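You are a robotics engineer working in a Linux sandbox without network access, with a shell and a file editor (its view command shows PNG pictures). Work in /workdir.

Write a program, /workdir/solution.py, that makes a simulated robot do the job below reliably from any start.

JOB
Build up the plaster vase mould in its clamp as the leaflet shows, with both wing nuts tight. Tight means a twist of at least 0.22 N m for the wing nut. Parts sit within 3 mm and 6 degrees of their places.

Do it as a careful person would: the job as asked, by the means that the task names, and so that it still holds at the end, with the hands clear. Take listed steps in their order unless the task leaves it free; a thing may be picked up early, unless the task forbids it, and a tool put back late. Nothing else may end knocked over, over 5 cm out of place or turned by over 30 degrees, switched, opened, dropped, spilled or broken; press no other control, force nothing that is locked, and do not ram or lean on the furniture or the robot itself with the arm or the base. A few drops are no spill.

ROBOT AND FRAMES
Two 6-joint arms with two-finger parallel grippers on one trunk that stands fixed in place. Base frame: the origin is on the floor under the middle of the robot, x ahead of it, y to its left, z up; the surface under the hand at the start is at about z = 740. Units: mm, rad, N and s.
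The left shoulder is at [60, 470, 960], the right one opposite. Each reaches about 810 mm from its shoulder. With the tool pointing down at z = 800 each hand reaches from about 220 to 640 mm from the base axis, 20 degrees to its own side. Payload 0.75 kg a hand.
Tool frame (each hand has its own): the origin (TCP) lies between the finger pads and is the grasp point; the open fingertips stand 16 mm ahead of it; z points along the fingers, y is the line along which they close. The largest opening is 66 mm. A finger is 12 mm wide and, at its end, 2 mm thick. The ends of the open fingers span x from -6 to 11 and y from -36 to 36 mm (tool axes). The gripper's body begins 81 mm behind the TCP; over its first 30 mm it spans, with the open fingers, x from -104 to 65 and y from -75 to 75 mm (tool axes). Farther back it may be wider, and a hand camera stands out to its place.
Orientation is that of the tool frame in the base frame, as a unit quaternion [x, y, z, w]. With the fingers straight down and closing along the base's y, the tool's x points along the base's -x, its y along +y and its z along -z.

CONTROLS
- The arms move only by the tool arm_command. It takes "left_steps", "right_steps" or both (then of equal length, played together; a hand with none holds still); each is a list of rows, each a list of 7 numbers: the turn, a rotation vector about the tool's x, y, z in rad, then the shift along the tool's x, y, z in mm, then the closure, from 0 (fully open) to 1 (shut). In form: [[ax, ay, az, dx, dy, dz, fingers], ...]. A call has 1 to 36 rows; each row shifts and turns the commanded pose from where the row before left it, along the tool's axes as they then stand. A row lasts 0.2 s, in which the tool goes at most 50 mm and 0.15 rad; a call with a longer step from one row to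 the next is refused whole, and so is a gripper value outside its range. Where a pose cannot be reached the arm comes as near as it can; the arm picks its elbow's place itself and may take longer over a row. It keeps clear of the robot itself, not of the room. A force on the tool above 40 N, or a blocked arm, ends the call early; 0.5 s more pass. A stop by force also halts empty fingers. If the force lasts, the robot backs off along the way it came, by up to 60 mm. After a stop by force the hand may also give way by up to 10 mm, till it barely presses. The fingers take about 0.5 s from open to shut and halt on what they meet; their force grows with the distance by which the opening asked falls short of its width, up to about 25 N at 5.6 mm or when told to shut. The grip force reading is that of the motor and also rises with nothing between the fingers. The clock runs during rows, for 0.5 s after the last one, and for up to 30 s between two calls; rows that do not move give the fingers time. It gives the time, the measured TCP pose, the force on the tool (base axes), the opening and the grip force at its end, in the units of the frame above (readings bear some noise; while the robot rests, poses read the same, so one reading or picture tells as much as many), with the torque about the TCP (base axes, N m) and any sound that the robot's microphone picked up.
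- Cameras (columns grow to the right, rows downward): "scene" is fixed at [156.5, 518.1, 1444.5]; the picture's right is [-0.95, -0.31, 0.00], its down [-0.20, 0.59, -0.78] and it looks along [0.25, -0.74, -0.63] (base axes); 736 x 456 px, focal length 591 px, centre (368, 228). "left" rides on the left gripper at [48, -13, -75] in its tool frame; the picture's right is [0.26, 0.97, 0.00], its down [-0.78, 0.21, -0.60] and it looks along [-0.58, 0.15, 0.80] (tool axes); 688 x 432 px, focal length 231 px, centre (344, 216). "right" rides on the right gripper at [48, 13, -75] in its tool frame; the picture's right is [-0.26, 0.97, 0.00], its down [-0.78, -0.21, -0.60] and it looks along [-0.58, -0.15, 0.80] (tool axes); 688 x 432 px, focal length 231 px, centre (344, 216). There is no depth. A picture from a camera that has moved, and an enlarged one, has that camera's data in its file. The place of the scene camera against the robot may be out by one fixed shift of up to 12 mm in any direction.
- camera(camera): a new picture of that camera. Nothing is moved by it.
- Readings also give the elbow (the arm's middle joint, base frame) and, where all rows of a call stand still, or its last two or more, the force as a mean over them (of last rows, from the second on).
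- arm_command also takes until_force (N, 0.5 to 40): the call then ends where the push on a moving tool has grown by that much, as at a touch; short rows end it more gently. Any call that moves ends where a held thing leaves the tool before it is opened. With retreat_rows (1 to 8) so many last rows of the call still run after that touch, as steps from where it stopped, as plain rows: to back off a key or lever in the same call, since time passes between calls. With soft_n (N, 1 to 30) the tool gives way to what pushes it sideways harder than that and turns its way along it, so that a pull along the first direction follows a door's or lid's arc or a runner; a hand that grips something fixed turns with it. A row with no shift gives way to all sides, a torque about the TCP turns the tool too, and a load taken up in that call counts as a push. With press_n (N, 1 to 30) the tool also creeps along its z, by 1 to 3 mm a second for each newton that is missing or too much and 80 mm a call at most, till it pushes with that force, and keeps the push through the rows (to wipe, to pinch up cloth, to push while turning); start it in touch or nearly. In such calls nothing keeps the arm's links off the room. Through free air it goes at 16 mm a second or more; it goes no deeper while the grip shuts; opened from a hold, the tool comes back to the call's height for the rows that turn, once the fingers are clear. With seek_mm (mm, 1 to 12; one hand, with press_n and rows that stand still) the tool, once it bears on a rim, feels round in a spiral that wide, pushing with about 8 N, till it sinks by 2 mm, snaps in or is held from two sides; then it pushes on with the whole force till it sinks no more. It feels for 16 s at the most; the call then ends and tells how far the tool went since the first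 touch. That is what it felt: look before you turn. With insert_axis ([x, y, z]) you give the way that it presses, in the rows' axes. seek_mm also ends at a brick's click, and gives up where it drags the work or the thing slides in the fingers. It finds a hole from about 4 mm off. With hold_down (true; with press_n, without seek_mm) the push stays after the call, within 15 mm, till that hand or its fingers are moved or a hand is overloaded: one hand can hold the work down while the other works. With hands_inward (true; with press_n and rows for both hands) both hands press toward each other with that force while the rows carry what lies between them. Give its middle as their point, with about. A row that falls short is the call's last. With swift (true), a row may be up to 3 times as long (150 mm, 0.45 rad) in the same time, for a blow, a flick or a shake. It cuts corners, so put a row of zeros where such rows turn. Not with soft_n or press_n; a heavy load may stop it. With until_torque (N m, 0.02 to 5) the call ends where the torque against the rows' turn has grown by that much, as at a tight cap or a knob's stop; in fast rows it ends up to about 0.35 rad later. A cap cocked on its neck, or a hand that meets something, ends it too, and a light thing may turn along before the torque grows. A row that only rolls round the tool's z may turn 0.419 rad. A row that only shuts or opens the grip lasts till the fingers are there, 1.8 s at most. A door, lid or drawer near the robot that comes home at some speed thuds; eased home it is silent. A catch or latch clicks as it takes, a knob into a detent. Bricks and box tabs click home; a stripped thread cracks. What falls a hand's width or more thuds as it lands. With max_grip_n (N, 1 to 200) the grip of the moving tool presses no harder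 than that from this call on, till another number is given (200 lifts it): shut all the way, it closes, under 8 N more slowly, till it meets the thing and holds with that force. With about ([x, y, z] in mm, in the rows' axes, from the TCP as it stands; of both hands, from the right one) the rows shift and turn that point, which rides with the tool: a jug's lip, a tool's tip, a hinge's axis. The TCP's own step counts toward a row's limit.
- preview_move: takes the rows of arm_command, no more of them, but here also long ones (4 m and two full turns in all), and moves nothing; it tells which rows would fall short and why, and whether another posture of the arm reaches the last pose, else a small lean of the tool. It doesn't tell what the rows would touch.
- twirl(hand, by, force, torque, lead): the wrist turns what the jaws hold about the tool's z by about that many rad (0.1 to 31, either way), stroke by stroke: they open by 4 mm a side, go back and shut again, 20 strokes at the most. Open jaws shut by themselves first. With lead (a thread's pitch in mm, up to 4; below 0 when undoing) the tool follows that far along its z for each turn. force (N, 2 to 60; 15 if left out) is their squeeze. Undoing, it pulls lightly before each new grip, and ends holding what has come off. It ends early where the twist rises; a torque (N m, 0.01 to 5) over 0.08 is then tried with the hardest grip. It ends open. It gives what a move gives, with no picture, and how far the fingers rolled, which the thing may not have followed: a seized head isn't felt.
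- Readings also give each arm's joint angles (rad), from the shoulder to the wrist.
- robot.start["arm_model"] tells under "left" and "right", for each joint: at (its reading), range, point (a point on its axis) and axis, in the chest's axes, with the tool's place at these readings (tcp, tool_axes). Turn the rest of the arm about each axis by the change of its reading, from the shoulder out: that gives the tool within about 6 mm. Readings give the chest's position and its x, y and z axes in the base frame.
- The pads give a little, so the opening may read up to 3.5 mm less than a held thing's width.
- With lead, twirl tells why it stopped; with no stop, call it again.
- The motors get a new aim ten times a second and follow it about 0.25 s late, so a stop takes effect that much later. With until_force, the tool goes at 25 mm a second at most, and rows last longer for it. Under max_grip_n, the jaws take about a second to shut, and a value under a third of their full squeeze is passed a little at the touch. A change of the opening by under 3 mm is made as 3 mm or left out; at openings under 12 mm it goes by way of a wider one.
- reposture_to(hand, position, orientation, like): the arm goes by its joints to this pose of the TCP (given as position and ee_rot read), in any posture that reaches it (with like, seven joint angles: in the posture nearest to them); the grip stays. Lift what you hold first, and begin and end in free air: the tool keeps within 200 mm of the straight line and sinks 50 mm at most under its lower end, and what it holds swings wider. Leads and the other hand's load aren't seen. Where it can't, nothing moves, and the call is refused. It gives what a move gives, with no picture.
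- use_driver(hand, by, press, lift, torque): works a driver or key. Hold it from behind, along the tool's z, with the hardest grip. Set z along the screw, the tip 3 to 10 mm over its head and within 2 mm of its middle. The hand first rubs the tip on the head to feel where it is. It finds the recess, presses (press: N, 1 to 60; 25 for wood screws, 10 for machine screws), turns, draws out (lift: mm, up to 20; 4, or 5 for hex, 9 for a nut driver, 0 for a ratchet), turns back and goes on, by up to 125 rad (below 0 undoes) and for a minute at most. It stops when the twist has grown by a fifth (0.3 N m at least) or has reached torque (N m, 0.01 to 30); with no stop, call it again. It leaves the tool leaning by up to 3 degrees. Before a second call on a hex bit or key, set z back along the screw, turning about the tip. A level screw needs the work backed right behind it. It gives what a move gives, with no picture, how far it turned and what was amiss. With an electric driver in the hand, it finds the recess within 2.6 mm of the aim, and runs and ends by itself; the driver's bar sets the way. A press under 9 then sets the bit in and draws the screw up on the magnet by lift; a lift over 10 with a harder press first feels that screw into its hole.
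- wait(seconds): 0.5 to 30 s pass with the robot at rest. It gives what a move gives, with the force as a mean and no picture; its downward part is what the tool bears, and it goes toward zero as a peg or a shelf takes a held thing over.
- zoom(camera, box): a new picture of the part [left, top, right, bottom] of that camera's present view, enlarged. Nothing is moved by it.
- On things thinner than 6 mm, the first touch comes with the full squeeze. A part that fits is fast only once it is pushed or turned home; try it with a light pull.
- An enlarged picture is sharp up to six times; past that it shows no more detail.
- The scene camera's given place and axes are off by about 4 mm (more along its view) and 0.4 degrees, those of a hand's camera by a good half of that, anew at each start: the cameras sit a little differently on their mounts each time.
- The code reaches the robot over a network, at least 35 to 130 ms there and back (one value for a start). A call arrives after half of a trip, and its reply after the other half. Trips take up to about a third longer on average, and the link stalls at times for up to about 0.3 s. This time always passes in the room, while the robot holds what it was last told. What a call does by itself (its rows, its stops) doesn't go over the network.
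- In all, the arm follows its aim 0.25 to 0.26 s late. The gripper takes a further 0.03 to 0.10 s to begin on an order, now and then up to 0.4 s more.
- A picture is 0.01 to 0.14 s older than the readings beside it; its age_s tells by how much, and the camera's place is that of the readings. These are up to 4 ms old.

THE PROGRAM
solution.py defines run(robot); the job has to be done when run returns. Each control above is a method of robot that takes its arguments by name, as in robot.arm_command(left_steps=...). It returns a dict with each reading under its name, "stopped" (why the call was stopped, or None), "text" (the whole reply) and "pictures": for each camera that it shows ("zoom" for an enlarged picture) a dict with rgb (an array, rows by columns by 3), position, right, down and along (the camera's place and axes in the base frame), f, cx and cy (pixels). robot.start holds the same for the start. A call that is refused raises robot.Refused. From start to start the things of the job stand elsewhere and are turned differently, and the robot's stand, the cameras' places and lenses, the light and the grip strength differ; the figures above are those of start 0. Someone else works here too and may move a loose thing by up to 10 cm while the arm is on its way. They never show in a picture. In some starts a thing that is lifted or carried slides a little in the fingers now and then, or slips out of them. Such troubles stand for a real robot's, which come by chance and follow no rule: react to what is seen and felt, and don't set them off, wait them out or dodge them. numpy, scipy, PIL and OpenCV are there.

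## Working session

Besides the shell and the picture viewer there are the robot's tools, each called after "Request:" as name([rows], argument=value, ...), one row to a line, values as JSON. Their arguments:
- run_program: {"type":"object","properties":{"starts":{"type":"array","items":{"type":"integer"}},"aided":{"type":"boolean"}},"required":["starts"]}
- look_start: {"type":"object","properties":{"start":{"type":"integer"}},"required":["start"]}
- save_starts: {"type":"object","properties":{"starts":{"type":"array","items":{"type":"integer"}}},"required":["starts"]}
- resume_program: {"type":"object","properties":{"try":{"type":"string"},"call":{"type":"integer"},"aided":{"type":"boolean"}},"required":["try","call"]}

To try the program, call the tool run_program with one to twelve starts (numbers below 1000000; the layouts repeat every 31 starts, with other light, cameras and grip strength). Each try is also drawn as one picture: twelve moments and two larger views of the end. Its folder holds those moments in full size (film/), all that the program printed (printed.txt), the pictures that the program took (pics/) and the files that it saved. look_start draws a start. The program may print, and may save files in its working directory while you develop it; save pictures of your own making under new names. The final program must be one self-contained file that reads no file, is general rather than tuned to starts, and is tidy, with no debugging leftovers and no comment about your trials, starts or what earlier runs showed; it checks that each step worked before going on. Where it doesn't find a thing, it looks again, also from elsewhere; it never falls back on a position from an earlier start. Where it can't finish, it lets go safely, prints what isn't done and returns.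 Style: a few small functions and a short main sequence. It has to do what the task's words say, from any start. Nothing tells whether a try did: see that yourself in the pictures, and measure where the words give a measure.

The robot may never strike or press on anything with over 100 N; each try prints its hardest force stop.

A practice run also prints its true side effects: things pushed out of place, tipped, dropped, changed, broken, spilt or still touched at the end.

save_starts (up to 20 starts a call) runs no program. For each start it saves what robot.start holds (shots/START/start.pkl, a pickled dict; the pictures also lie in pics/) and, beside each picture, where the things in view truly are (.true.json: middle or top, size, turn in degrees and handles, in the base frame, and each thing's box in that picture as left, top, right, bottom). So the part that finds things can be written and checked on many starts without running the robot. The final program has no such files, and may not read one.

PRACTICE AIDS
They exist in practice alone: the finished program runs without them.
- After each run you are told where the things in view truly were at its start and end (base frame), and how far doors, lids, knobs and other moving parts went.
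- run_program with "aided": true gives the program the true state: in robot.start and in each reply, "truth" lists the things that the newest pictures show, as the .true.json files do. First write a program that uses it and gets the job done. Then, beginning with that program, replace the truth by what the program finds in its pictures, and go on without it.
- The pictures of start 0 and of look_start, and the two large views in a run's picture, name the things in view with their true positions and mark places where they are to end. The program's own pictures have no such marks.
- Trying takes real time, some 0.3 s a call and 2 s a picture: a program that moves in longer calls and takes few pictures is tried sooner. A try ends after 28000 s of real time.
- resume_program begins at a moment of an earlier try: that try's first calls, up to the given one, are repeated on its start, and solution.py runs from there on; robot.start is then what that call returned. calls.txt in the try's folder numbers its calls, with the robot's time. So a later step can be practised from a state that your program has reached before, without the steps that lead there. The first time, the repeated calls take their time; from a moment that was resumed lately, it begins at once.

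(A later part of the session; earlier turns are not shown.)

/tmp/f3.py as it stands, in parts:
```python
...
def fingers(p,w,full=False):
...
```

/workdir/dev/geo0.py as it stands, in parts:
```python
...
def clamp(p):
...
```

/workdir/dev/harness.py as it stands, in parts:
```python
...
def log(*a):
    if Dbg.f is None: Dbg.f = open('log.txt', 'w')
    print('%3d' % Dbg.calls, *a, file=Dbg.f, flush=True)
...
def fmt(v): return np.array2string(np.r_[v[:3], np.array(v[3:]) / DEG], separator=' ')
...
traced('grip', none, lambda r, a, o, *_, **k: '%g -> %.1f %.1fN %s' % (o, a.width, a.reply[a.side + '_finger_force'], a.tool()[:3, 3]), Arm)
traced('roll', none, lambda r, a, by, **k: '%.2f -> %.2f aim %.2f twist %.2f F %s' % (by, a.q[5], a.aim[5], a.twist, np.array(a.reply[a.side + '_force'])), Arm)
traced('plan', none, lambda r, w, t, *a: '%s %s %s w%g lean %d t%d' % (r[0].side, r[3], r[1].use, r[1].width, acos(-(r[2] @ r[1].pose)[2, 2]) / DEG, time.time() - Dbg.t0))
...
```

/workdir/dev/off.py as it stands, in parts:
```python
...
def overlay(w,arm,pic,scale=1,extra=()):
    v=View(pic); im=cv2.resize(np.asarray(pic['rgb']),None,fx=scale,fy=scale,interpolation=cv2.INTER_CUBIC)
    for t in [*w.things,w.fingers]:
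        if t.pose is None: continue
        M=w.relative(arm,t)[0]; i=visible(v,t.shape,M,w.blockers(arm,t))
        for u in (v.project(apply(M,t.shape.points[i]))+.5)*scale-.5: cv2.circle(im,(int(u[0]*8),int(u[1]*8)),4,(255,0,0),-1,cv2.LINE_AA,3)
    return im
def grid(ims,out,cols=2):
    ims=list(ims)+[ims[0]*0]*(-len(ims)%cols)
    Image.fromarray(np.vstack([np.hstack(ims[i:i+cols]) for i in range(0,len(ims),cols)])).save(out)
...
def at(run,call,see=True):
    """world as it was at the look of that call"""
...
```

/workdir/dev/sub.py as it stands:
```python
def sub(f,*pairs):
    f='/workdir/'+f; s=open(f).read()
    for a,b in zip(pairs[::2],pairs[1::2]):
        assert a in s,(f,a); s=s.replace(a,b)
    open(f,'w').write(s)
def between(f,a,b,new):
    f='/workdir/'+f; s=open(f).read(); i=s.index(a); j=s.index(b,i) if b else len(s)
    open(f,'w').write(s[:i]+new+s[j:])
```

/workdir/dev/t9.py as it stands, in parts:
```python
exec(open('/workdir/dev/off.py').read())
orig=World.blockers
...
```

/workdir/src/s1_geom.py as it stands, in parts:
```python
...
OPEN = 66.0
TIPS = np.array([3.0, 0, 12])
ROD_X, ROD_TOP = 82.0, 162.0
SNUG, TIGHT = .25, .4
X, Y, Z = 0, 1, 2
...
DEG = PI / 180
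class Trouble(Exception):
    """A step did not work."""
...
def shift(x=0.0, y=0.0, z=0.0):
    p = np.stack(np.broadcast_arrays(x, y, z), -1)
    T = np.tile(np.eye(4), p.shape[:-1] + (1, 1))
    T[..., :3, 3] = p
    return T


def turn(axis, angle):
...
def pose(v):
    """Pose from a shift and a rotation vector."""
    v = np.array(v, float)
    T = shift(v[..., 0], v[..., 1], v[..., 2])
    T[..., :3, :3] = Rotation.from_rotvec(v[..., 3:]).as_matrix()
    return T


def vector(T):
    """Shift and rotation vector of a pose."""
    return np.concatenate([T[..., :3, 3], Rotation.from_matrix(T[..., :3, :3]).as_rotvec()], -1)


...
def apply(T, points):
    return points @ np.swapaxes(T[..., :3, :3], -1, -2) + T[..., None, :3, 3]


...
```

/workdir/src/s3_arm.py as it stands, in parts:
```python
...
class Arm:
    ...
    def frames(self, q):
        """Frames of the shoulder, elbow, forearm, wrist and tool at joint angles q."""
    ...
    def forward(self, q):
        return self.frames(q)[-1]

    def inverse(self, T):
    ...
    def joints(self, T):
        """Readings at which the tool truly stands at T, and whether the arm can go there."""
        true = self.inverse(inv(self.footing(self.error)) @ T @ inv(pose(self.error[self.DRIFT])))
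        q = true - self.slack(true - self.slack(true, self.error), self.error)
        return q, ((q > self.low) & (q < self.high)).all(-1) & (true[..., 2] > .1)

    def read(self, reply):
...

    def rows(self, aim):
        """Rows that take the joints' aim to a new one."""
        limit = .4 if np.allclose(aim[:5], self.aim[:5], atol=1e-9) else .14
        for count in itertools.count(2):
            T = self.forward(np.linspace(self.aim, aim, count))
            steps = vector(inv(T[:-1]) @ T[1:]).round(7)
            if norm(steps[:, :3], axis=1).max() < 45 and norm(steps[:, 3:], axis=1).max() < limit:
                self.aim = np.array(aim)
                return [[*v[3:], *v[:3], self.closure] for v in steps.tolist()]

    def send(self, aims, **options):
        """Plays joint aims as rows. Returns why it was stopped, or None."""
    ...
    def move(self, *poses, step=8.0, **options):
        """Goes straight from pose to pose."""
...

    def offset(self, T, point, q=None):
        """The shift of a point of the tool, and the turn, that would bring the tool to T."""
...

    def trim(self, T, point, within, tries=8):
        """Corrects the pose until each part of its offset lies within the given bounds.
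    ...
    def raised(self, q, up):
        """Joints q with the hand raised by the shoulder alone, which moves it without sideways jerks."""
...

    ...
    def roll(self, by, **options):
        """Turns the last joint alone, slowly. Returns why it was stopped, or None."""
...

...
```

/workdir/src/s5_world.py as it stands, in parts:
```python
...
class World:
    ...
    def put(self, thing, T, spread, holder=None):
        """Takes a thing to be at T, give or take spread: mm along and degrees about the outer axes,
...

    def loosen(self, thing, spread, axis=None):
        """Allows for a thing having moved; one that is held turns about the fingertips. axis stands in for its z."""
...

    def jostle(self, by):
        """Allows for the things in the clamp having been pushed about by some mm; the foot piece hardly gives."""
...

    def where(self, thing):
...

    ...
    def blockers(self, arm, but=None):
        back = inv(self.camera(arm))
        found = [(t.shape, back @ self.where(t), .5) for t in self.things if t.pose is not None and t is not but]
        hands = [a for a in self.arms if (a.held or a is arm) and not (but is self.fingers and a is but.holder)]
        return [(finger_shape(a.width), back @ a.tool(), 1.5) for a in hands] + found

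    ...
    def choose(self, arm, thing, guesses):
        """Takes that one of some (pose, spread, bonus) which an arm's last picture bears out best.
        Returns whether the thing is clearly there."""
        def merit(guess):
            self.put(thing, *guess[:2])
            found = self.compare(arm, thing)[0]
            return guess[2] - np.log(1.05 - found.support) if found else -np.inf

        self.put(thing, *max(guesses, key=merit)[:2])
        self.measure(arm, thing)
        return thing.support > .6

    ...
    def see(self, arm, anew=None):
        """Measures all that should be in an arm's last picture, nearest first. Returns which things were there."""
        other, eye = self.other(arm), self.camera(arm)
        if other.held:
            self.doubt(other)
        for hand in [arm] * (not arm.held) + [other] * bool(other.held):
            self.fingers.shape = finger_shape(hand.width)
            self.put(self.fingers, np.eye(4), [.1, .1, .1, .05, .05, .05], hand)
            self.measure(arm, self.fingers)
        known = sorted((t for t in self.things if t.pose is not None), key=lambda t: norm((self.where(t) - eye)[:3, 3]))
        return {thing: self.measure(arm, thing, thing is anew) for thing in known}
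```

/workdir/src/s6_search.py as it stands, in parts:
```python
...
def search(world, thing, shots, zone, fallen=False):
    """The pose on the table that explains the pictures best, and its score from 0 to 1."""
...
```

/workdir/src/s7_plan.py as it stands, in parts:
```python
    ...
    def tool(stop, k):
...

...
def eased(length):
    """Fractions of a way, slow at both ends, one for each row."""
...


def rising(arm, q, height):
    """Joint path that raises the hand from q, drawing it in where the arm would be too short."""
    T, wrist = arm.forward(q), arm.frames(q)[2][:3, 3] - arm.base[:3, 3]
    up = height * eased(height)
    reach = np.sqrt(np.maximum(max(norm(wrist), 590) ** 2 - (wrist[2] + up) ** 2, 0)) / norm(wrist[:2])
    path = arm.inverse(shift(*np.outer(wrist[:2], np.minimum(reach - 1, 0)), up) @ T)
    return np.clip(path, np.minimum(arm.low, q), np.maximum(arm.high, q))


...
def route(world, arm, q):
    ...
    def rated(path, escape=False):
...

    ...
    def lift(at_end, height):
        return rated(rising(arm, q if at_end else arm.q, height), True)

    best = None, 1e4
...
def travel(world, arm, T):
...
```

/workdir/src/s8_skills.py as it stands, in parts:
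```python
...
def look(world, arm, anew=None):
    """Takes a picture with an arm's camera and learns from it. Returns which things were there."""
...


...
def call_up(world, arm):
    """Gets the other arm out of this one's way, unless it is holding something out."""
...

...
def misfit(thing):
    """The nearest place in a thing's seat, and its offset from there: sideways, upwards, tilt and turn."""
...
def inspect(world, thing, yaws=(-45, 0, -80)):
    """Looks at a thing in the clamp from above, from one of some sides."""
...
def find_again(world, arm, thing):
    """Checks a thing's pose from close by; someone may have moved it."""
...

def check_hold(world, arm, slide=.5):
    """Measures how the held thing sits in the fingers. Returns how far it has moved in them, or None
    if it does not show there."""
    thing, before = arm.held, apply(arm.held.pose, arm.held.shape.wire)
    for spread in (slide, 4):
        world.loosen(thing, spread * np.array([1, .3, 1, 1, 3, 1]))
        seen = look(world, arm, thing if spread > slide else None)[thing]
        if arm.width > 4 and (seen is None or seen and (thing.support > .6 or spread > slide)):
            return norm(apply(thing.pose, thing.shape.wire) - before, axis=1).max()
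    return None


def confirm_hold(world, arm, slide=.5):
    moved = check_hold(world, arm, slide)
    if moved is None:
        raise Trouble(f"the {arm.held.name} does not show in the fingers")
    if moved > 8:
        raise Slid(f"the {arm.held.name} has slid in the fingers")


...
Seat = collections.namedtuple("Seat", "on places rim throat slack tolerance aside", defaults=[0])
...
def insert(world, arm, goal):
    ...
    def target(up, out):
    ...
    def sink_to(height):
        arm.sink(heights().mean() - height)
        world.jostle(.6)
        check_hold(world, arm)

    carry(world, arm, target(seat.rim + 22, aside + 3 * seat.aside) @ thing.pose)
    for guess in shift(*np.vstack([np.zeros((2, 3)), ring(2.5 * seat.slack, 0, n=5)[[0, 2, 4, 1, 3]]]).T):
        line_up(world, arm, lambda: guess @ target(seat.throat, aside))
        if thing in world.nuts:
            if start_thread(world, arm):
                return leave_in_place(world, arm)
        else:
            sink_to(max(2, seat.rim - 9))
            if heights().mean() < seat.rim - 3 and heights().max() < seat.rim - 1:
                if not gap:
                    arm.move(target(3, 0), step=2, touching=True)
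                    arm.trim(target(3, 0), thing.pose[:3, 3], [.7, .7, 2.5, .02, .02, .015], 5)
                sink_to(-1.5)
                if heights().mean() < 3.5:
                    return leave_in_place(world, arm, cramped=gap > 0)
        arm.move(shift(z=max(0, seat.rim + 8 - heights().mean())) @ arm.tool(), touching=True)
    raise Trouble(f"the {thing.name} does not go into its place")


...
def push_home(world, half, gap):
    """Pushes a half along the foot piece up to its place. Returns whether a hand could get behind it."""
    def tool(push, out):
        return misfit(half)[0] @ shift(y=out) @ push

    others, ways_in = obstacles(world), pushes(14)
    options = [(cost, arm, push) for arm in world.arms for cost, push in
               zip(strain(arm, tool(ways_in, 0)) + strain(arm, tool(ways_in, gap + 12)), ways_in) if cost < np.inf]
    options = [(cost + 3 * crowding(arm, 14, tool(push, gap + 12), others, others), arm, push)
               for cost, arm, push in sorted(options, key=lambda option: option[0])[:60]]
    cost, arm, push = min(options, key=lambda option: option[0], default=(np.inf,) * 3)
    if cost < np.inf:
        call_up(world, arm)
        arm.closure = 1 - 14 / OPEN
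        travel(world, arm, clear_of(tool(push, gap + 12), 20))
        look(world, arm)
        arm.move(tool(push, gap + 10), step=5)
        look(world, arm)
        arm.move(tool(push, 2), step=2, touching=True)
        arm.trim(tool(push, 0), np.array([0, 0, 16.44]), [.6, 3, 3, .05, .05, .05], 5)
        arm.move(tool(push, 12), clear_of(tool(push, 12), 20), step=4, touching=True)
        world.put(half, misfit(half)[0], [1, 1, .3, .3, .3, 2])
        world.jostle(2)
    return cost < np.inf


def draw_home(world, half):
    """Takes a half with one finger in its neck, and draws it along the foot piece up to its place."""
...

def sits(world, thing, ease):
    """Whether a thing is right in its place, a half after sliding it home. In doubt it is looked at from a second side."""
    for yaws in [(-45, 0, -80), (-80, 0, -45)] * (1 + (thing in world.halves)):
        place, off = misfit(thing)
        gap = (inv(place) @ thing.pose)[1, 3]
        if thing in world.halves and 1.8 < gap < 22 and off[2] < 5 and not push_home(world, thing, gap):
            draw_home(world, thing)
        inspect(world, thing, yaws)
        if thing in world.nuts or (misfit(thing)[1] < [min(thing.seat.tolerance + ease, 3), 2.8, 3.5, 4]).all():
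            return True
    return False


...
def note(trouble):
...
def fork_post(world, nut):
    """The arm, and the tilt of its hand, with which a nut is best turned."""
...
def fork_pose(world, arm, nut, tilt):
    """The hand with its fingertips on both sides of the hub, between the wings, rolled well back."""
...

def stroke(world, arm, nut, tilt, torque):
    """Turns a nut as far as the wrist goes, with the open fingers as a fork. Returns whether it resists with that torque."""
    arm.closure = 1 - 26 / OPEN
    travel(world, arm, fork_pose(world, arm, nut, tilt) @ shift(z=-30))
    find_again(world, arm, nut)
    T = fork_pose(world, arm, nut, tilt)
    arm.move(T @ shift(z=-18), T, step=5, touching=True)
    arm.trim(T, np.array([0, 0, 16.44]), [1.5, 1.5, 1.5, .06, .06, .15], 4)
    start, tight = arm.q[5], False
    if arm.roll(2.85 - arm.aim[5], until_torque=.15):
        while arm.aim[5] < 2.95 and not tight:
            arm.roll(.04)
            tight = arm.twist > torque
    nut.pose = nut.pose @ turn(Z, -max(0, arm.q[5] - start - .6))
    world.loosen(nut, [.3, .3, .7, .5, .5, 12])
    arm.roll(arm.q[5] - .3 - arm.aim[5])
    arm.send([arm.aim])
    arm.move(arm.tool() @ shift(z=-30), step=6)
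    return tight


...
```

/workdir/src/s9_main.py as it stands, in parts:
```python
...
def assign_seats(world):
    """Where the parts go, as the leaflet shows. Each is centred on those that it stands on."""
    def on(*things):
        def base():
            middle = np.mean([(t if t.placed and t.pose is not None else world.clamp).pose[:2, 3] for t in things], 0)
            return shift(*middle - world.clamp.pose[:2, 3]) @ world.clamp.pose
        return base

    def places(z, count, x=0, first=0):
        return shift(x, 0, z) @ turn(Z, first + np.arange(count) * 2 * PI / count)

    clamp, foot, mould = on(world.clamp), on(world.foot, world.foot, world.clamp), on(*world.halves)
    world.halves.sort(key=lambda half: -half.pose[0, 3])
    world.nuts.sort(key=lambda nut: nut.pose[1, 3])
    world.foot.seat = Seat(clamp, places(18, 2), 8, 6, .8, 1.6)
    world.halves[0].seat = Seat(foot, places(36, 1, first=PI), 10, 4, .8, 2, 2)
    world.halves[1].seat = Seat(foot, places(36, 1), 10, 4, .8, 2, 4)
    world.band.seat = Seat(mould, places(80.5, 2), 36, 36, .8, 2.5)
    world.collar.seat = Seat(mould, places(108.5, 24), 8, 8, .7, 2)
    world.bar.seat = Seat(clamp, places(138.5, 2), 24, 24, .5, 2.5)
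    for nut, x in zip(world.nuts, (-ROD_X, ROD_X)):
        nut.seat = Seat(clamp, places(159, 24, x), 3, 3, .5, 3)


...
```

View /tmp/o.png

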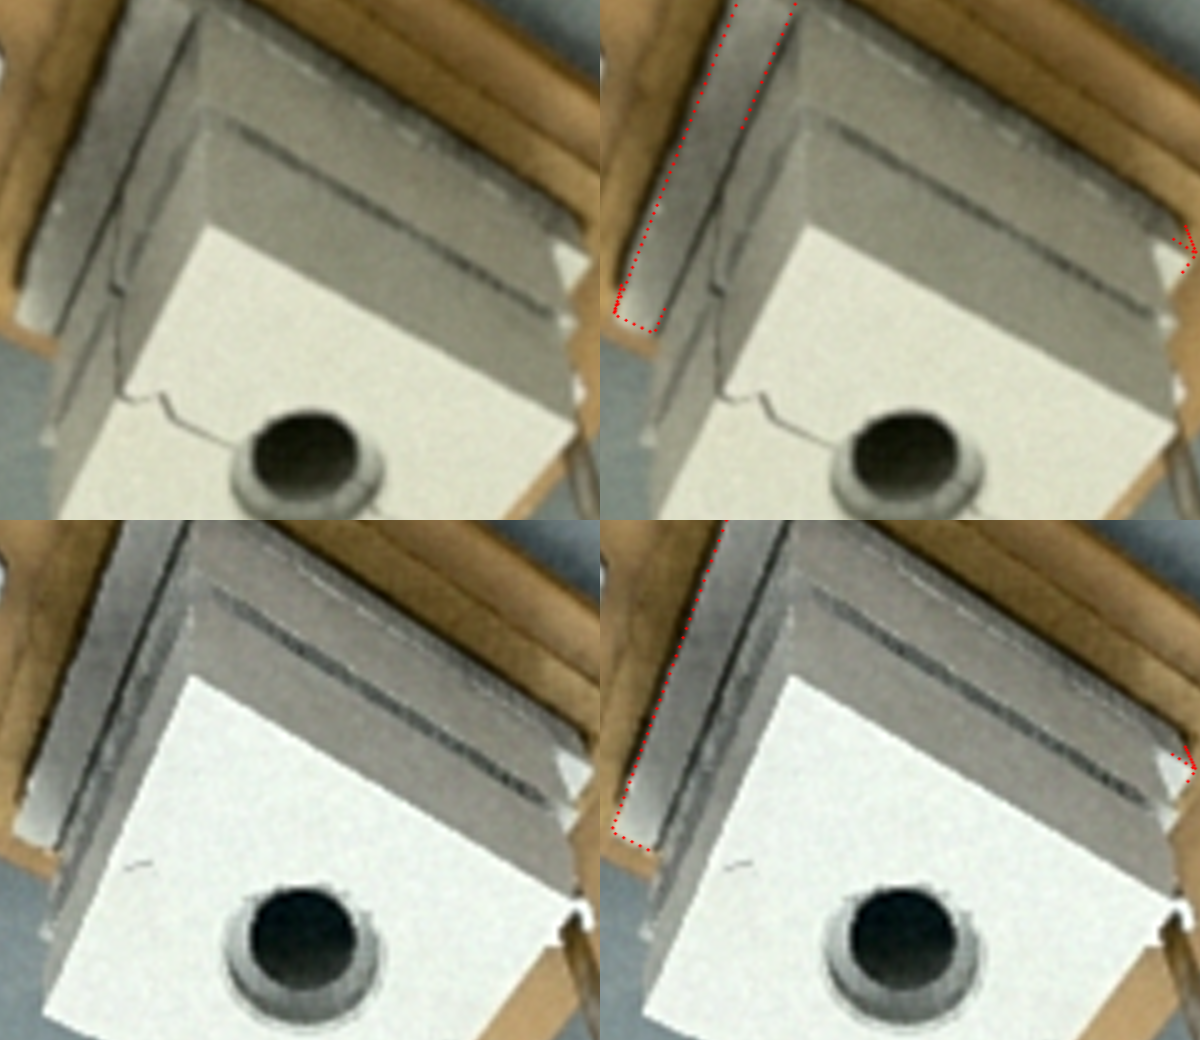

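```bash
cd /workdir && for s in 32 34 45 36 44 48 35 40 41 43 46 49; do echo "== $s"; python3 - <<E
import re
L=open('runs/034_start$s/log.txt').read().split('\n')
cur=[];out=[]
for l in L:
    if ' SCREW ' in l: out.append('|')
    m=re.search(r'roll (-?[\d.]+) -> (-?[\d.]+) aim (-?[\d.]+) twist (-?[\d.]+)',l)
    if 'fork_post' in l: out.append(l.split('fork_post')[1].strip())
    if m:
        b,q,a,t=map(float,m.groups())
        if b>=0: cur.append((b,q,t))
        else:
            out.append('%.1f/%d:%.2f'%(cur[0][1],len(cur)-1,max(c[2] for c in cur)) if len(cur)>1 else '%.2f'%cur[0][2]); cur=[]
print(' '.join(out))
E
done; grep -n "TROUBLE" runs/034_start44/log.txt | cut -c1-150
```

```text
== 32
| right 1 0.05 0.07 0.05 0.09 0.08 0.05 0.06 0.04 0.04 0.01 0.03 0.3/2:0.29 | left 18 0.03 0.04 0.03 0.09 0.07 0.04 0.08 0.08 0.04 0.04 0.02 0.8/5:0.47 | right 1 0.3/4:0.47
== 34
| right 1 0.05 0.07 0.02 0.03 0.10 0.07 0.04 0.05 0.03 0.02 0.07 1.4/2:0.27 | right 21 0.16 0.12 0.12 0.05 0.16 0.09 0.08 0.05 0.00 0.14 0.11 -0.7/91:0.10 2.3/17:0.08 -0.9/4:0.43 | right 0 -1.6/5:0.49
== 45
| right 0 0.08 0.06 0.07 0.04 0.07 0.06 0.03 0.05 0.07 0.06 0.04 2.0/2:0.27 | right 15 0.07 0.06 0.00 0.03 0.06 0.08 0.12 0.11 0.09 0.00 0.02 2.5/12:0.16 -0.9/4:0.41 | right 0 -1.0/4:0.46
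== 36
| right 0 0.04 0.05 0.04 0.04 0.04 0.08 0.06 0.06 0.04 0.01 0.04 2.4/5:0.25 | left 7 0.06 -0.00 0.07 0.07 0.02 0.06 -0.01 0.02 0.06 0.07 0.07 0.10 0.0/7:0.43 | right 0 -0.7/4:0.44
== 44
| right 1 0.01 0.05 0.04 0.01 0.07 0.05 0.07 0.02 0.04 -0.01 0.02 1.9/3:0.30 | left 10 0.03 0.08 0.03 0.02 0.07 0.00 0.03 0.06 0.03 0.10 0.07 0.07 0.1/72:0.37 0.5/62:0.30 0.2/8:0.41 | right 0 -1.2/4:0.46
== 48
| right 4 0.10 0.09 0.06 0.06 0.03 0.02 0.05 0.03 0.03 0.04 0.06 0.05 0.1/2:0.26 | right 21 0.08 0.08 0.13 0.16 0.02 0.09 0.08 -0.00 0.03 0.01 0.04 2.1/21:0.36 -0.8/95:0.40 -0.7/92:0.38 -0.7/3:0.50 | right 4 0.2/4:0.44
== 35
| right 0 0.03 0.06 0.00 0.06 0.05 0.07 0.02 0.07 0.08 0.08 0.02 0.9/2:0.30 | left 7 0.03 -0.00 0.09 0.03 0.07 0.08 0.03 0.03 0.09 0.06 0.01 2.8/5:0.14 -0.3/11:0.44 | right 0 -2.1/4:0.49
== 40
| right 6 0.02 0.06 0.05 -0.02 0.03 0.02 0.10 0.04 0.02 0.06 -0.00 2.7/6:0.27 | left 1 0.04 0.07 0.06 0.05 0.06 0.05 0.02 0.03 0.06 0.07 0.06 0.4/6:0.41 | right 4 -0.3/4:0.47
== 41
| right 14 0.08 0.10 0.03 0.10 0.02 0.11 0.08 0.14 0.14 0.08 0.05 0.00 -0.9/15:0.29 | left 7 0.04 0.03 0.03 0.08 0.03 0.05 0.02 0.02 0.07 0.02 0.08 2.7/7:0.28 -0.3/6:0.48 | right 14 -0.7/4:0.48
== 43
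| right 1 0.07 0.07 0.08 0.06 0.06 0.05 0.03 0.00 0.03 0.07 0.06 1.5/2:0.27 | left 21 0.18 0.05 0.13 0.11 0.09 0.04 -0.00 0.13 0.06 0.07 0.09 1.1/48:0.21 0.9/4:0.41 | right 1 -1.6/4:0.54
== 46
| right 14 0.03 0.07 0.04 0.06 0.09 0.01 0.06 0.08 0.02 0.07 0.12 2.5/7:0.29 | left 7 0.08 0.03 0.04 0.05 0.10 0.01 0.09 0.06 0.06 0.04 0.08 2.7/7:0.33 -0.2/11:0.42 | right 11 -0.5/5:0.46
== 49
| right 0 0.07 0.07 0.02 0.03 0.07 0.03 0.05 0.06 0.11 0.06 0.07 1.2/2:0.33 | right 7 0.04 0.07 0.06 0.00 0.03 0.01 0.06 0.04 0.06 0.02 0.04 1.4/5:0.42 | right 0 -1.9/6:0.43
151:101 TROUBLE the fingers missed the mould half
173:112 TROUBLE found no clear way for the left arm
181:114 TROUBLE found no clear way for the left arm
189:116 TROUBLE found no clear way for the left arm
197:118 TROUBLE found no clear way for the left arm
205:120 TROUBLE found no clear way for the left arm
399:274 TROUBLE the left arm was stopped: stopped in row 7 (left hand): the held thing left the tool; the commanded pose is now the measured one
429:297 TROUBLE the collar is not where it was
451:312 TROUBLE the right arm was stopped: stopped in row 5 (right hand): the held thing left the tool; the commanded pose is now the measured one
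```

```bash
cd /workdir && awk '$1>=668 && $1<=690' runs/034_start34/log.txt | cut -c1-170; awk '$1>=101 && $1<=125' runs/034_start44/log.txt | cut -c1-170
```

```text
668   travel [-0.2  0.1 -3.8 -0.6  0.  -0.2]
669 look r ba97 wi99 cl100 dtool [-0.1 -0.   0.  -0.   0.   0. ] 
669   fork_pose [ 80.9   0.6 154.7  -0.6   1.4  34.3]
670   move touch miss [-0.6 -0.3 -2.6 -0.1  0.4 -0.1] F [-8.  -8.3 -0.3]
672   trim True [0.4 0.9 0.8 0.6 0.1 0.4]
673   roll 4.02 -> 2.83 aim 2.85 twist 0.11 F [2.1 6.  5.7]
674   roll -0.32 -> 2.53 aim 2.53 twist -0.03 F [-0.2  3.2  6.7]
676   move  miss [-1.4  0.4  0.8  0.2  0.1  0.1] F [ 9.  10.3  0.1]
676   fork_pose [  80.9    0.6  154.7   -1.9   -1.1 -160.9]
678   travel [ 0.3 -0.8 -3.1 -0.2 -0.1  0.4]
679 look r ba94 wi64 cl100 dtool [ 0.4  0.  -0.1 -0.  -0.1 -0. ] 
679   fork_pose [  81.1    0.4  154.3   -1.3   -1.  -146.3]
680   move touch miss [ 0.4  0.9 -7.5 -0.1  0.6 -0.1] F [ -7.8 -10.3   5.1]
682   trim False [-0.4  0.3 -6.9 -0.2  0.4 -0.1]
683 STOPPED arm_command stopped in row 6 (right hand): the force on the tool passed its limit at 40 N (the readings are from after the stop); the commanded pose is now th
683   roll 4.02 -> -0.67 aim -0.67 twist -0.00 F [-2.6 -2.5  3.8]
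684   roll 0.04 -> -0.64 aim -0.63 twist 0.08 F [3.2 2.5 7.2]
685   roll 0.04 -> -0.60 aim -0.59 twist 0.05 F [3.7 3.4 6.1]
686   roll 0.04 -> -0.56 aim -0.55 twist -0.00 F [-2.6 -3.1  0.8]
687   roll 0.04 -> -0.52 aim -0.51 twist -0.01 F [-5.3 -5.8 -1.4]
688   roll 0.04 -> -0.47 aim -0.47 twist -0.00 F [4.4 4.1 2.3]
689   roll 0.04 -> -0.44 aim -0.43 twist -0.02 F [-0.1 -0.2  0.5]
690   roll 0.04 -> -0.40 aim -0.39 twist 0.01 F [-1.6 -1.2  0.4]
101 look l mo89 fo98 cl98 ba94 wi98 dtool [ 0.1  0.3 -0.2  0.  -0.   0. ] 
101 TROUBLE the fingers missed the mould half
101   plan left table shift w37 lean 38 t892
101 PICK left mould half w37 lean 39 tw shift at [  45.9 -118.    -0.    -0.4   -0.1 -164.5] t892
102   travel [ 0.9  2.6 -3.7  0.8  0.2  0.3]
103 look l mo98 fo78 cl94 mo!43 ba100 ba97 wi93 wi91 dtool [-0.3 -0.3 -0.1  0.1 -0.   0. ] 
104   move  miss [ 0.3  0.2 -0.5 -0.  -0.2  0. ] F [-6.4  4.2  2.3]
105 look l mo95 fo76 cl98 mo!45 ba100 ba98 wi92 wi95 dtool [-0.1  0.3  0.   0.1 -0.  -0. ] 
106   move  miss [ 1.   1.5 -0.4 -0.  -0.   0.1] F [-12.5   7.4   1.5]
106   trim True [ 1.   1.5 -0.4 -0.  -0.   0.1]
107   move  miss [ 1.8 -0.1  0.6 -0.1 -0.   0.4] F [-12.6   9.    2.9]
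108   grip 0 -> 36.9 20.6N [576.3  36.7 811.9]
109   move  miss [ 4.  -2.5 15.5 -0.9 -1.3 -0.2] F [ 0.2 -0.3 -7.1]
110 look l mo97 fo76 cl98 ba100 ba99 wi95 dtool [ 0.2 -0.3 -0.4 -0.1  0.   0.1] dheld[-0.4 -1.1 -0.4  0.5  0.2  0.3]
110   check_hold 2.0 [  48.4 -114.4   15.3    1.9    0.6 -164.1]
110   pick in hand vs plan [0.4 0.7 0.2 0.5 0.1 0.7]
110   plan left table shift w37 lean 39 t932
110 SET_DOWN  t932
110 CARRY  t932
110 DRAW_OUT  t935
111   move  miss [-1.1  1.1 -4.4  0.2  0.5  0.1] F [11.6 -6.  -4.5]
111 DRAW_OUT  t949
112   move  miss [-0.2 -0.2 -0.7 -0.   0.   0.1] F [ 6.  -3.2 -5.4]
112 TROUBLE found no clear way for the left arm
112   plan left table shift w37 lean 39 t959
112 SET_DOWN  t959
112 CARRY  t959
112 DRAW_OUT  t963
113   move  miss [-0.1  0.7 -1.7  0.2  0.2  0. ] F [ 5.7 -3.1 -5.9]
113 DRAW_OUT  t977
114   move  miss [-0.8  0.3 -1.3 -0.1  0.1 -0. ] F [-1.8  0.8 -5.5]
114 TROUBLE found no clear way for the left arm
114   plan left table shift w37 lean 39 t991
114 SET_DOWN  t991
114 CARRY  t991
114 DRAW_OUT  t994
115   move  miss [-0.2  0.3 -2.2  0.1  0.1  0. ] F [-6.3  3.6 -5.3]
115 DRAW_OUT  t1005
116   move  miss [-0.4  0.4 -1.8  0.   0.1  0.1] F [ 3.1 -0.4 -3.9]
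116 TROUBLE found no clear way for the left arm
116   plan left table shift w37 lean 39 t1016
116 SET_DOWN  t1016
116 CARRY  t1016
116 DRAW_OUT  t1019
117   move  miss [-0.5  0.3 -1.8  0.1  0.1 -0.1] F [-1.6  1.8 -4.6]
117 DRAW_OUT  t1026
118   move  miss [-0.1 -0.1 -1.1 -0.2  0.   0.1] F [-5.8  2.6 -4. ]
118 TROUBLE found no clear way for the left arm
118   plan left table shift w37 lean 39 t1035
118 SET_DOWN  t1035
118 CARRY  t1035
118 DRAW_OUT  t1037
119   move  miss [-0.6  0.8 -2.3  0.2  0.1  0. ] F [-2.2  0.  -3.6]
119 DRAW_OUT  t1045
120   move  miss [-0.3  0.2 -1.   0.   0.  -0. ] F [ 0.4 -0.7 -3.7]
120 TROUBLE found no clear way for the left arm
120   plan left table shift w37 lean 39 t1055
120 SET_DOWN  t1055
120 CARRY  t1055
120 DRAW_OUT  t1060
121   move  miss [-0.1  0.4 -1.   0.1  0.1 -0. ] F [-0.5  0.9 -4.4]
121 DRAW_OUT  t1070
122   move  miss [ 0.1  1.4 -0.7  0.4  0.2  0.2] F [12.1 -7.4 -3.2]
125   travel [ 4.4 -1.1  3.2  0.2 -1.   0.5]
```

```bash
cd /workdir && export OMP_NUM_THREADS=1 OPENBLAS_NUM_THREADS=1 && cat > /tmp/ed.py <<'E'
exec(open('/workdir/dev/sub.py').read())
# 1 foot hidden
sub('src/s5_world.py',
'''        known = sorted((t for t in self.things if t.pose is not None), key=lambda t: norm((self.where(t) - eye)[:3, 3]))
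        return''',
'''        covered = self.foot if all(half.placed for half in self.halves) else None
        known = [t for t in self.things if t.pose is not None and t is not covered]
        known.sort(key=lambda t: norm((self.where(t) - eye)[:3, 3]))
        return''',
'''        found = [(t.shape, back @ self.where(t), .5) for t in self.things if t.pose is not None and t is not but]
''','''        margin = 2.5 if but is self.foot else .5
        found = [(t.shape, back @ self.where(t), margin) for t in self.things if t.pose is not None and t is not but]
''')
# 2 seats
between('src/s9_main.py','    """Where the parts go, as','    def places(',
'''    """Where the parts go, as the leaflet shows. Each follows a share of the offset of those that it stands on."""
    def on(things=(), share=0):
        def base():
            offsets = [(inv(world.clamp.pose) @ t.pose)[:2, 3] for t in things if t.placed and t.pose is not None]
            return world.clamp.pose @ shift(*np.mean(offsets or [[0, 0]], 0) * share)
        return base

''')
sub('src/s9_main.py',
'''    clamp, foot, mould = on(world.clamp), on(world.foot, world.foot, world.clamp), on(*world.halves)
''','''    clamp, foot = on(), on([world.foot], [.8, .3])
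''',
'Seat(mould, places(80.5, 2)','Seat(on(world.halves, 1), places(80.5, 2)',
'Seat(mould, places(108.5, 24)','Seat(on(world.halves, .4), places(108.5, 24)')
# 3 insert
sub('src/s8_skills.py',
'''        world.jostle(.6)
        check_hold(world, arm)

''','''        world.jostle(.6)
        check_hold(world, arm)

    def bed_in():
        for _ in range(3):
            if not gap:
                T = arm.tool(arm.raised(arm.joints(target(0, 0))[0], 3))
                arm.move(T, step=2, touching=True)
                arm.trim(T, thing.pose[:3, 3], [.7, .7, 2.5, .02, .02, .015], 5)
            sink_to(-1.5)
            if gap or norm(arm.offset(target(0, 0), thing.pose[:3, 3])[:2]) < seat.tolerance / 2:
                break

''',
'''                if not gap:
                    arm.move(target(3, 0), step=2, touching=True)
                    arm.trim(target(3, 0), thing.pose[:3, 3], [.7, .7, 2.5, .02, .02, .015], 5)
                sink_to(-1.5)
''','''                bed_in()
''',
# 4
'''        arm.move(tool(push, 2), step=2, touching=True)
        arm.trim(tool(push, 0), np''','''        arm.move(tool(push, 3), step=2, touching=True)
        arm.trim(tool(push, 1), np''')
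between('src/s8_skills.py','def sits(','        inspect(world, thing, yaws)',
'''def slide_home(world):
    """Slides up to its place that half which stands farthest back from it."""
    gap, half = max((((inv(misfit(h)[0]) @ h.pose)[1, 3], h) for h in world.halves if h.placed), key=lambda pair: pair[0])
    if 1.8 < gap < 22 and misfit(half)[1][2] < 5 and not push_home(world, half, gap):
        draw_home(world, half)


def sits(world, thing, ease):
    """Whether a thing is right in its place, a half after sliding it home. In doubt it is looked at from a second side."""
    for yaws in [(-45, 0, -80), (-80, 0, -45)] * (1 + (thing in world.halves)):
        if thing in world.halves:
            slide_home(world)
''')
# 5
sub('src/s3_arm.py',
'''        """Rows that take the joints' aim to a new one."""
''','''        """Rows that take the joints' aim to a new one; short ones while the elbow is nearly straight."""
        stride = np.interp(min(aim[2], self.aim[2]), [.45, .75], [10, 45])
''','.max() < 45 and','.max() < stride and')
between('src/s7_plan.py','def rising(','    return np.clip(path, np.minimum(arm.low, q)',
'''def rising(arm, q, height, slant):
    """Joint path that raises the hand from q and draws it in by a slant, or more where the arm would be too short."""
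    T, wrist = arm.forward(q), arm.frames(q)[2][:3, 3] - arm.base[:3, 3]
    up, out = height * eased(height), norm(wrist[:2])
    reach = np.sqrt(np.maximum(max(norm(wrist), 590) ** 2 - (wrist[2] + up) ** 2, 0))
    path = arm.inverse(shift(*np.outer(wrist[:2] / out, np.minimum(reach - out, -slant * up)), up) @ T)
''')
sub('src/s7_plan.py',
'''        return rated(rising(arm, q if at_end else arm.q, height), True)
''','''        straight, slanting = (rated(rising(arm, q if at_end else arm.q, height, slant), True) for slant in (0, .35))
        return straight if straight[1] < slanting[1] + 40 else slanting
''')
# 7
between('src/s8_skills.py','def stroke(',None,
'''def wind(arm, torque):
    """Rolls the wrist on to its end, by small steps wherever the twist rises, till the twist passes a torque
    or the fork rides round the nut. Returns the highest twist."""
    peak = 0
    for _ in range(4):
        if peak > .2 or arm.aim[5] > 2.7 or not arm.roll(2.85 - arm.aim[5], until_torque=.15):
            break
        for _ in range(16):
            if peak < torque and arm.aim[5] < 2.95:
                arm.roll(.04)
                peak = max(peak, arm.twist)
    return peak


def stroke(world, arm, nut, tilt, torque):
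    """Turns a nut as far as the wrist goes, with the open fingers as a fork. Returns how hard it has resisted."""
    arm.closure = 1 - 26 / OPEN
    travel(world, arm, fork_pose(world, arm, nut, tilt) @ shift(z=-30))
    find_again(world, arm, nut)
    T = fork_pose(world, arm, nut, tilt)
    arm.move(T @ shift(z=-18), T, step=5, touching=True)
    arm.trim(T, FINGER_END, [1.5, 1.5, 1.5, .06, .06, .15], 4)
    if arm.offset(T, FINGER_END)[2] < -5:
        arm.move(arm.tool() @ shift(z=-30), step=6)
        inspect(world, nut)
        raise Trouble("the fingers did not get between the wings")
    start = arm.q[5]
    twist = wind(arm, torque)
    nut.pose = nut.pose @ turn(Z, -max(0, arm.q[5] - start - .6))
    world.loosen(nut, [.3, .3, .7, .5, .5, 12])
    arm.roll(arm.q[5] - .3 - arm.aim[5])
    arm.send([arm.aim])
    arm.move(arm.tool() @ shift(z=-30), step=6)
    return twist


def screw(world, nut, torque):
    """Runs a nut down onto the bar and tightens it. Returns whether that worked.
    Each time that the nut withstands the fork, a little less twist will do."""
    arm, tilt = fork_post(world, nut)
    call_up(world, arm)
    for _ in range(22):
        try:
            twist = stroke(world, arm, nut, tilt, torque)
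            if twist >= torque:
                find_again(world, arm, nut)
                if (nut.pose - world.bar.pose)[2, 3] < 18.5:
                    return True
            elif twist > FIRM:
                torque = max(FIRM, torque - .015)
        except Trouble as trouble:
            note(trouble)
            if nut.pose is None:
                break
    return False
''')
sub('src/s8_skills.py','np.array([0, 0, 16.44])','FINGER_END')
sub('src/s1_geom.py','TIPS = np.array([3.0, 0, 12])','TIPS, FINGER_END = np.array([3.0, 0, 12]), np.array([0, 0, 16.44])','SNUG, TIGHT = .25, .4','SNUG, FIRM, TIGHT = .25, .34, .4')
E
python3 /tmp/ed.py && ./build.sh dev/harness.py dev/x1.py && awk '$1>=172 && $1<=200' runs/034_start49/log.txt | cut -c1-190 && python3 dev/crop.py /tmp/o.png mould 034_start49:181 034_start49:183 034_start49:186 034_start49:189; ls runs/034_start49/ov | grep pic | tr '\n' ' ' | cut -c1-900
```

```text
2048 solution.py
172   trim True [ 1.5 -0.8  0.3 -0.2 -0.4 -0.1]
173   move  miss [-0.8  0.2  2.6  0.2 -0.  -0.2] F [ -9.3 -11.    1.5]
174   grip 0 -> 36.9 20.8N [498.6  81.  816.2]
175   move  miss [ 5.6  6.4 28.2  1.8 -1.4 -0.1] F [ 5.7  5.7 -8.7]
176 look r mo92 dtool [-0.  -0.  -0.1 -0.  -0.  -0. ] dheld[ 2.1 -2.2 -0.  -0.3 -0.5  2.6]
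176   check_hold 4.7 [180.1 -66.3   1.8   0.8   1.7 -28.1]
176   pick in hand vs plan [ 2.  -1.2  2.5 -0.3 -0.7  2.4]
176   plan right table wide w37 lean 35 t1120
176 SET_DOWN  t1120
176 CARRY  t1120
177 STOPPED arm_command stopped in row 5 (right hand): the force on the tool passed its limit at 40 N (the readings are from after the stop); the commanded pose is now the measured one
178 STOPPED arm_command stopped in row 5 (right hand): the force on the tool passed its limit at 40 N (the readings are from after the stop); the commanded pose is now the measured one
178 TROUBLE the right arm was stopped: stopped in row 5 (right hand): the force on the tool passed its limit at 40 N (the readings are from after the stop); the commanded pose is now the mea
178   plan right table wide w37 lean 35 t1148
178 SET_DOWN  t1148
178 CARRY  t1148
179 STOPPED arm_command stopped in row 6 (right hand): the force on the tool passed its limit at 40 N (the readings are from after the stop); the commanded pose is now the measured one
180 STOPPED arm_command stopped in row 6 (right hand): the force on the tool passed its limit at 40 N (the readings are from after the stop); the commanded pose is now the measured one
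180 TROUBLE the right arm was stopped: stopped in row 6 (right hand): the force on the tool passed its limit at 40 N (the readings are from after the stop); the commanded pose is now the mea
180   plan right table wide w37 lean 35 t1167
180 SET_DOWN  t1167
180 CARRY  t1167
183 look r mo!29 dtool [ 0.1  0.1 -0.4  0.   0.1  0. ] dheld[-0.  0.  0. -0. -0. -0.]
184 look r anew mo56 dtool [ 0.  0. -0. -0.  0. -0.] dheld[-12.5  -8.9  13.5  -7.8  12.3   2.2]
184   check_hold 27.5 [-182.1  -18.9  226.    21.2   12.8 -177.2]
184 TROUBLE the mould half has slid in the fingers
184   plan right table wide w37 lean 47 t1194
184 SET_DOWN  t1194
184 CARRY  t1194
186 look r mo53 dtool [ 0. -0. -0.  0.  0.  0.] dheld[0.1 0.2 0.1 0.2 0.  0.1]
187 look r anew mo58 dtool [ 0. -0. -0. -0. -0. -0.] dheld[1.7 0.1 1.8 0.4 3.4 0.2]
187   check_hold 7.9 [-195.5  -75.2   74.9   -6.1    1.7  179.9]
189 look r mo53 dtool [-0.  0. -0. -0. -0. -0.] dheld[-0.4 -0.2  0.7 -0.2 -0.1  0.3]
190 look r anew mo!47 dtool [ 0. -0. -0.  0.  0. -0.] dheld[ 0. -0.  0.  0. -0.  0.]
190   check_hold None [-196.7  -74.9   36.7    4.7   -1.4 -178.9]
191   travel [-3.   3.  -5.6  0.6  0.5 -0.3]
192   move  miss [ -6.9  -6.6 -24.   -0.    1.8  -1.1] F [-8.4  0.  23.4]
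194   trim True [-3.3 -2.4 -1.1 -0.3  1.1  0.4]
197   sink 10.1 [-193.4  -81.8    5.9   -0.6    4.   179.4] F [ 3.8  4.6 27.6]
198   grip 45.6 -> 45.6 0.0N [ 517.3 -341.1  779. ]
199   move  miss [ 8.3  6.5 30.4 -0.1 -2.5  1.6] F [ 9.5  5.8 -4.6]
200 look r mo!24 ba93 dtool [0.4 0.1 0.5 0.  0.3 0. ] 
200   search mould half 0.29 
200   search mould half 0.50 {'fallen': True}
200   locate mould half True [-155.9  -80.3    5.4   27.6   -4.6 -153.9]
200 SURVEY  t1249
004.pic 006.pic 008.pic 010.pic 012.pic 016.pic 018.pic 020.pic 022.pic 027.pic 029.pic 039.pic 042.pic 044.pic 051.pic 053.pic 055.pic 060.pic 062.pic 064.pic 066.pic 069.pic 073.pic 076.pic 083.pic 087.pic 090.pic 095.pic 099.pic 102.pic 106.pic 109.pic 118.pic 122.pic 127.pic 129.pic 135.pic 137.pic 139.pic 144.pic 147.pic 149.pic 154.pic 156.pic 161.pic 166.pic 168.pic 176.pic 183.pic 184.pic 186.pic 187.pic 189.pic 190.pic 200.pic 203.pic 205.pic 207.pic 209.pic 213.pic 215.pic 217.pic 219.pic 224.pic 226.pic 231.pic 235.pic 237.pic 242.pic 245.pic 247.pic 252.pic 255.pic 257.pic 259.pic 267.pic 271.pic 274.pic 277.pic 279.pic 284.pic 288.pic 290.pic 292.pic 297.pic 300.pic 302.pic 304.pic 307.pic 310.pic 314.pic 320.pic 322.pic 331.pic 333.pic 335.pic 337.pic 342.pic 345.pic 347.pic 349.pic 351.pic 353.pic 358.pic 362.pic 364.pic 366.pic 371.pic 373.pic 375.pic 377.pic 379.pic 381.Traceback (most recent call last):
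  File "/workdir/dev/crop.py", line 15, in <module>
    r,c=a.split(':'); ims+=crop(r,int(c),sys.argv[2])
                           ~~~~^^^^^^^^^^^^^^^^^^^^^^
  File "/workdir/dev/crop.py", line 4, in crop
    w,arm,pic=at(run,call)
              ~~^^^^^^^^^^
  File "<string>", line 26, in at
FileNotFoundError: [Errno 2] No such file or directory: '/workdir/runs/034_start49/ov/181.pkl'
```

```bash
cd /workdir && export OMP_NUM_THREADS=1 OPENBLAS_NUM_THREADS=1 && cat > /tmp/ed.py <<'E'
exec(open('/workdir/dev/sub.py').read())
sub('src/s5_world.py','self.put(thing, *guess[:2])','self.put(thing, *guess[:2], thing.holder)',
 'self.put(thing, *max(guesses, key=merit)[:2])','self.put(thing, *max(guesses, key=merit)[:2], thing.holder)')
between('src/s8_skills.py','def check_hold(','def confirm_hold',
'''def try_swings(world, arm, thing):
    """Fits a held thing as if it had swung far round between the pads. It stays as it was unless that fits much better."""
    swung = shift(*TIPS) @ turn(Y, np.arange(-60, 61, 15) * DEG) @ shift(*-TIPS) @ thing.pose
    guesses = [(thing.pose, [2, .6, 2, 2, 6, 2], .7), *((T, [5, 1, 5, 3, 8, 3], 0) for T in swung)]
    world.choose(arm, thing, guesses)


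def check_hold(world, arm, slide=.5):
    """Measures how the held thing sits in the fingers. Returns how far it has moved in them, or None
    if it does not show there."""
    thing, before = arm.held, apply(arm.held.pose, arm.held.shape.wire)
    for spread, enough in ((slide, .6), (4, .5)):
        world.loosen(thing, spread * np.array([1, .3, 1, 1, 3, 1]))
        hidden = look(world, arm, thing if spread > slide else None)[thing] is None
        if arm.width > 4 and not hidden and spread > slide and thing.support < .6:
            try_swings(world, arm, thing)
        if arm.width > 4 and (hidden or thing.support > enough):
            return norm(apply(thing.pose, thing.shape.wire) - before, axis=1).max()
    return None


''')
E
python3 /tmp/ed.py && grep -h "anew" runs/03[0-4]*/log.txt | wc -l; cat > dev/t10.py <<'E'
exec(open('/workdir/dev/off.py').read())
import re
ims=[]
for f in sorted(glob.glob('/workdir/runs/03[0-4]*/log.txt')):
    run=f.split('/')[-2]
    for l in open(f):
        if ' anew' not in l or not os.path.exists(f'/workdir/runs/{run}/ov/{int(l[:3]):03d}.pic'): continue
        c=int(l[:3]); w,arm,pic=at(run,c,False); t=arm.held
        s=w.see(arm,t)[t]; s0=t.support; p0=t.pose.copy()
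        if s is None or s0>=.6 or arm.width<4: continue
        t0=time.time(); try_swings(w,arm,t)
        print(run,c,t.name,'%.2f -> %.2f'%(s0,t.support),fmt(vector(t.pose@inv(p0)))[-20:],'%.1f mm'%norm(apply(t.pose,t.shape.wire)-apply(p0,t.shape.wire),axis=1).max(),'%.1fs'%(time.time()-t0),flush=True)
        im=overlay(w,arm,pic); im=im[:,100:590].copy(); cv2.putText(im,f'{run[-7:]}:{c} {t.support:.2f}',(3,14),0,.45,(255,255,0)); ims.append(im)
grid(ims[-12:],'/tmp/o.png',4)
E
python3 dev/t10.py
```

```text
12
031_start44 94 mould half 0.58 -> 0.84 -2.3  6.3 13.6  0.9] 22.7 mm 2.9s
031_start44 98 mould half 0.34 -> 0.40  0.  0. -0. -0.  0.] 0.0 mm 2.7s
034_start49 184 mould half 0.57 -> 0.63  1.  -0.  -0.4  0.4] 2.0 mm 4.2s
034_start49 187 mould half 0.59 -> 0.81 9  -3.7 -53.2   1.7] 83.9 mm 4.6s
034_start49 190 mould half 0.47 -> 0.90 8  -2.1 -54.4   1. ] 86.9 mm 4.3s
```

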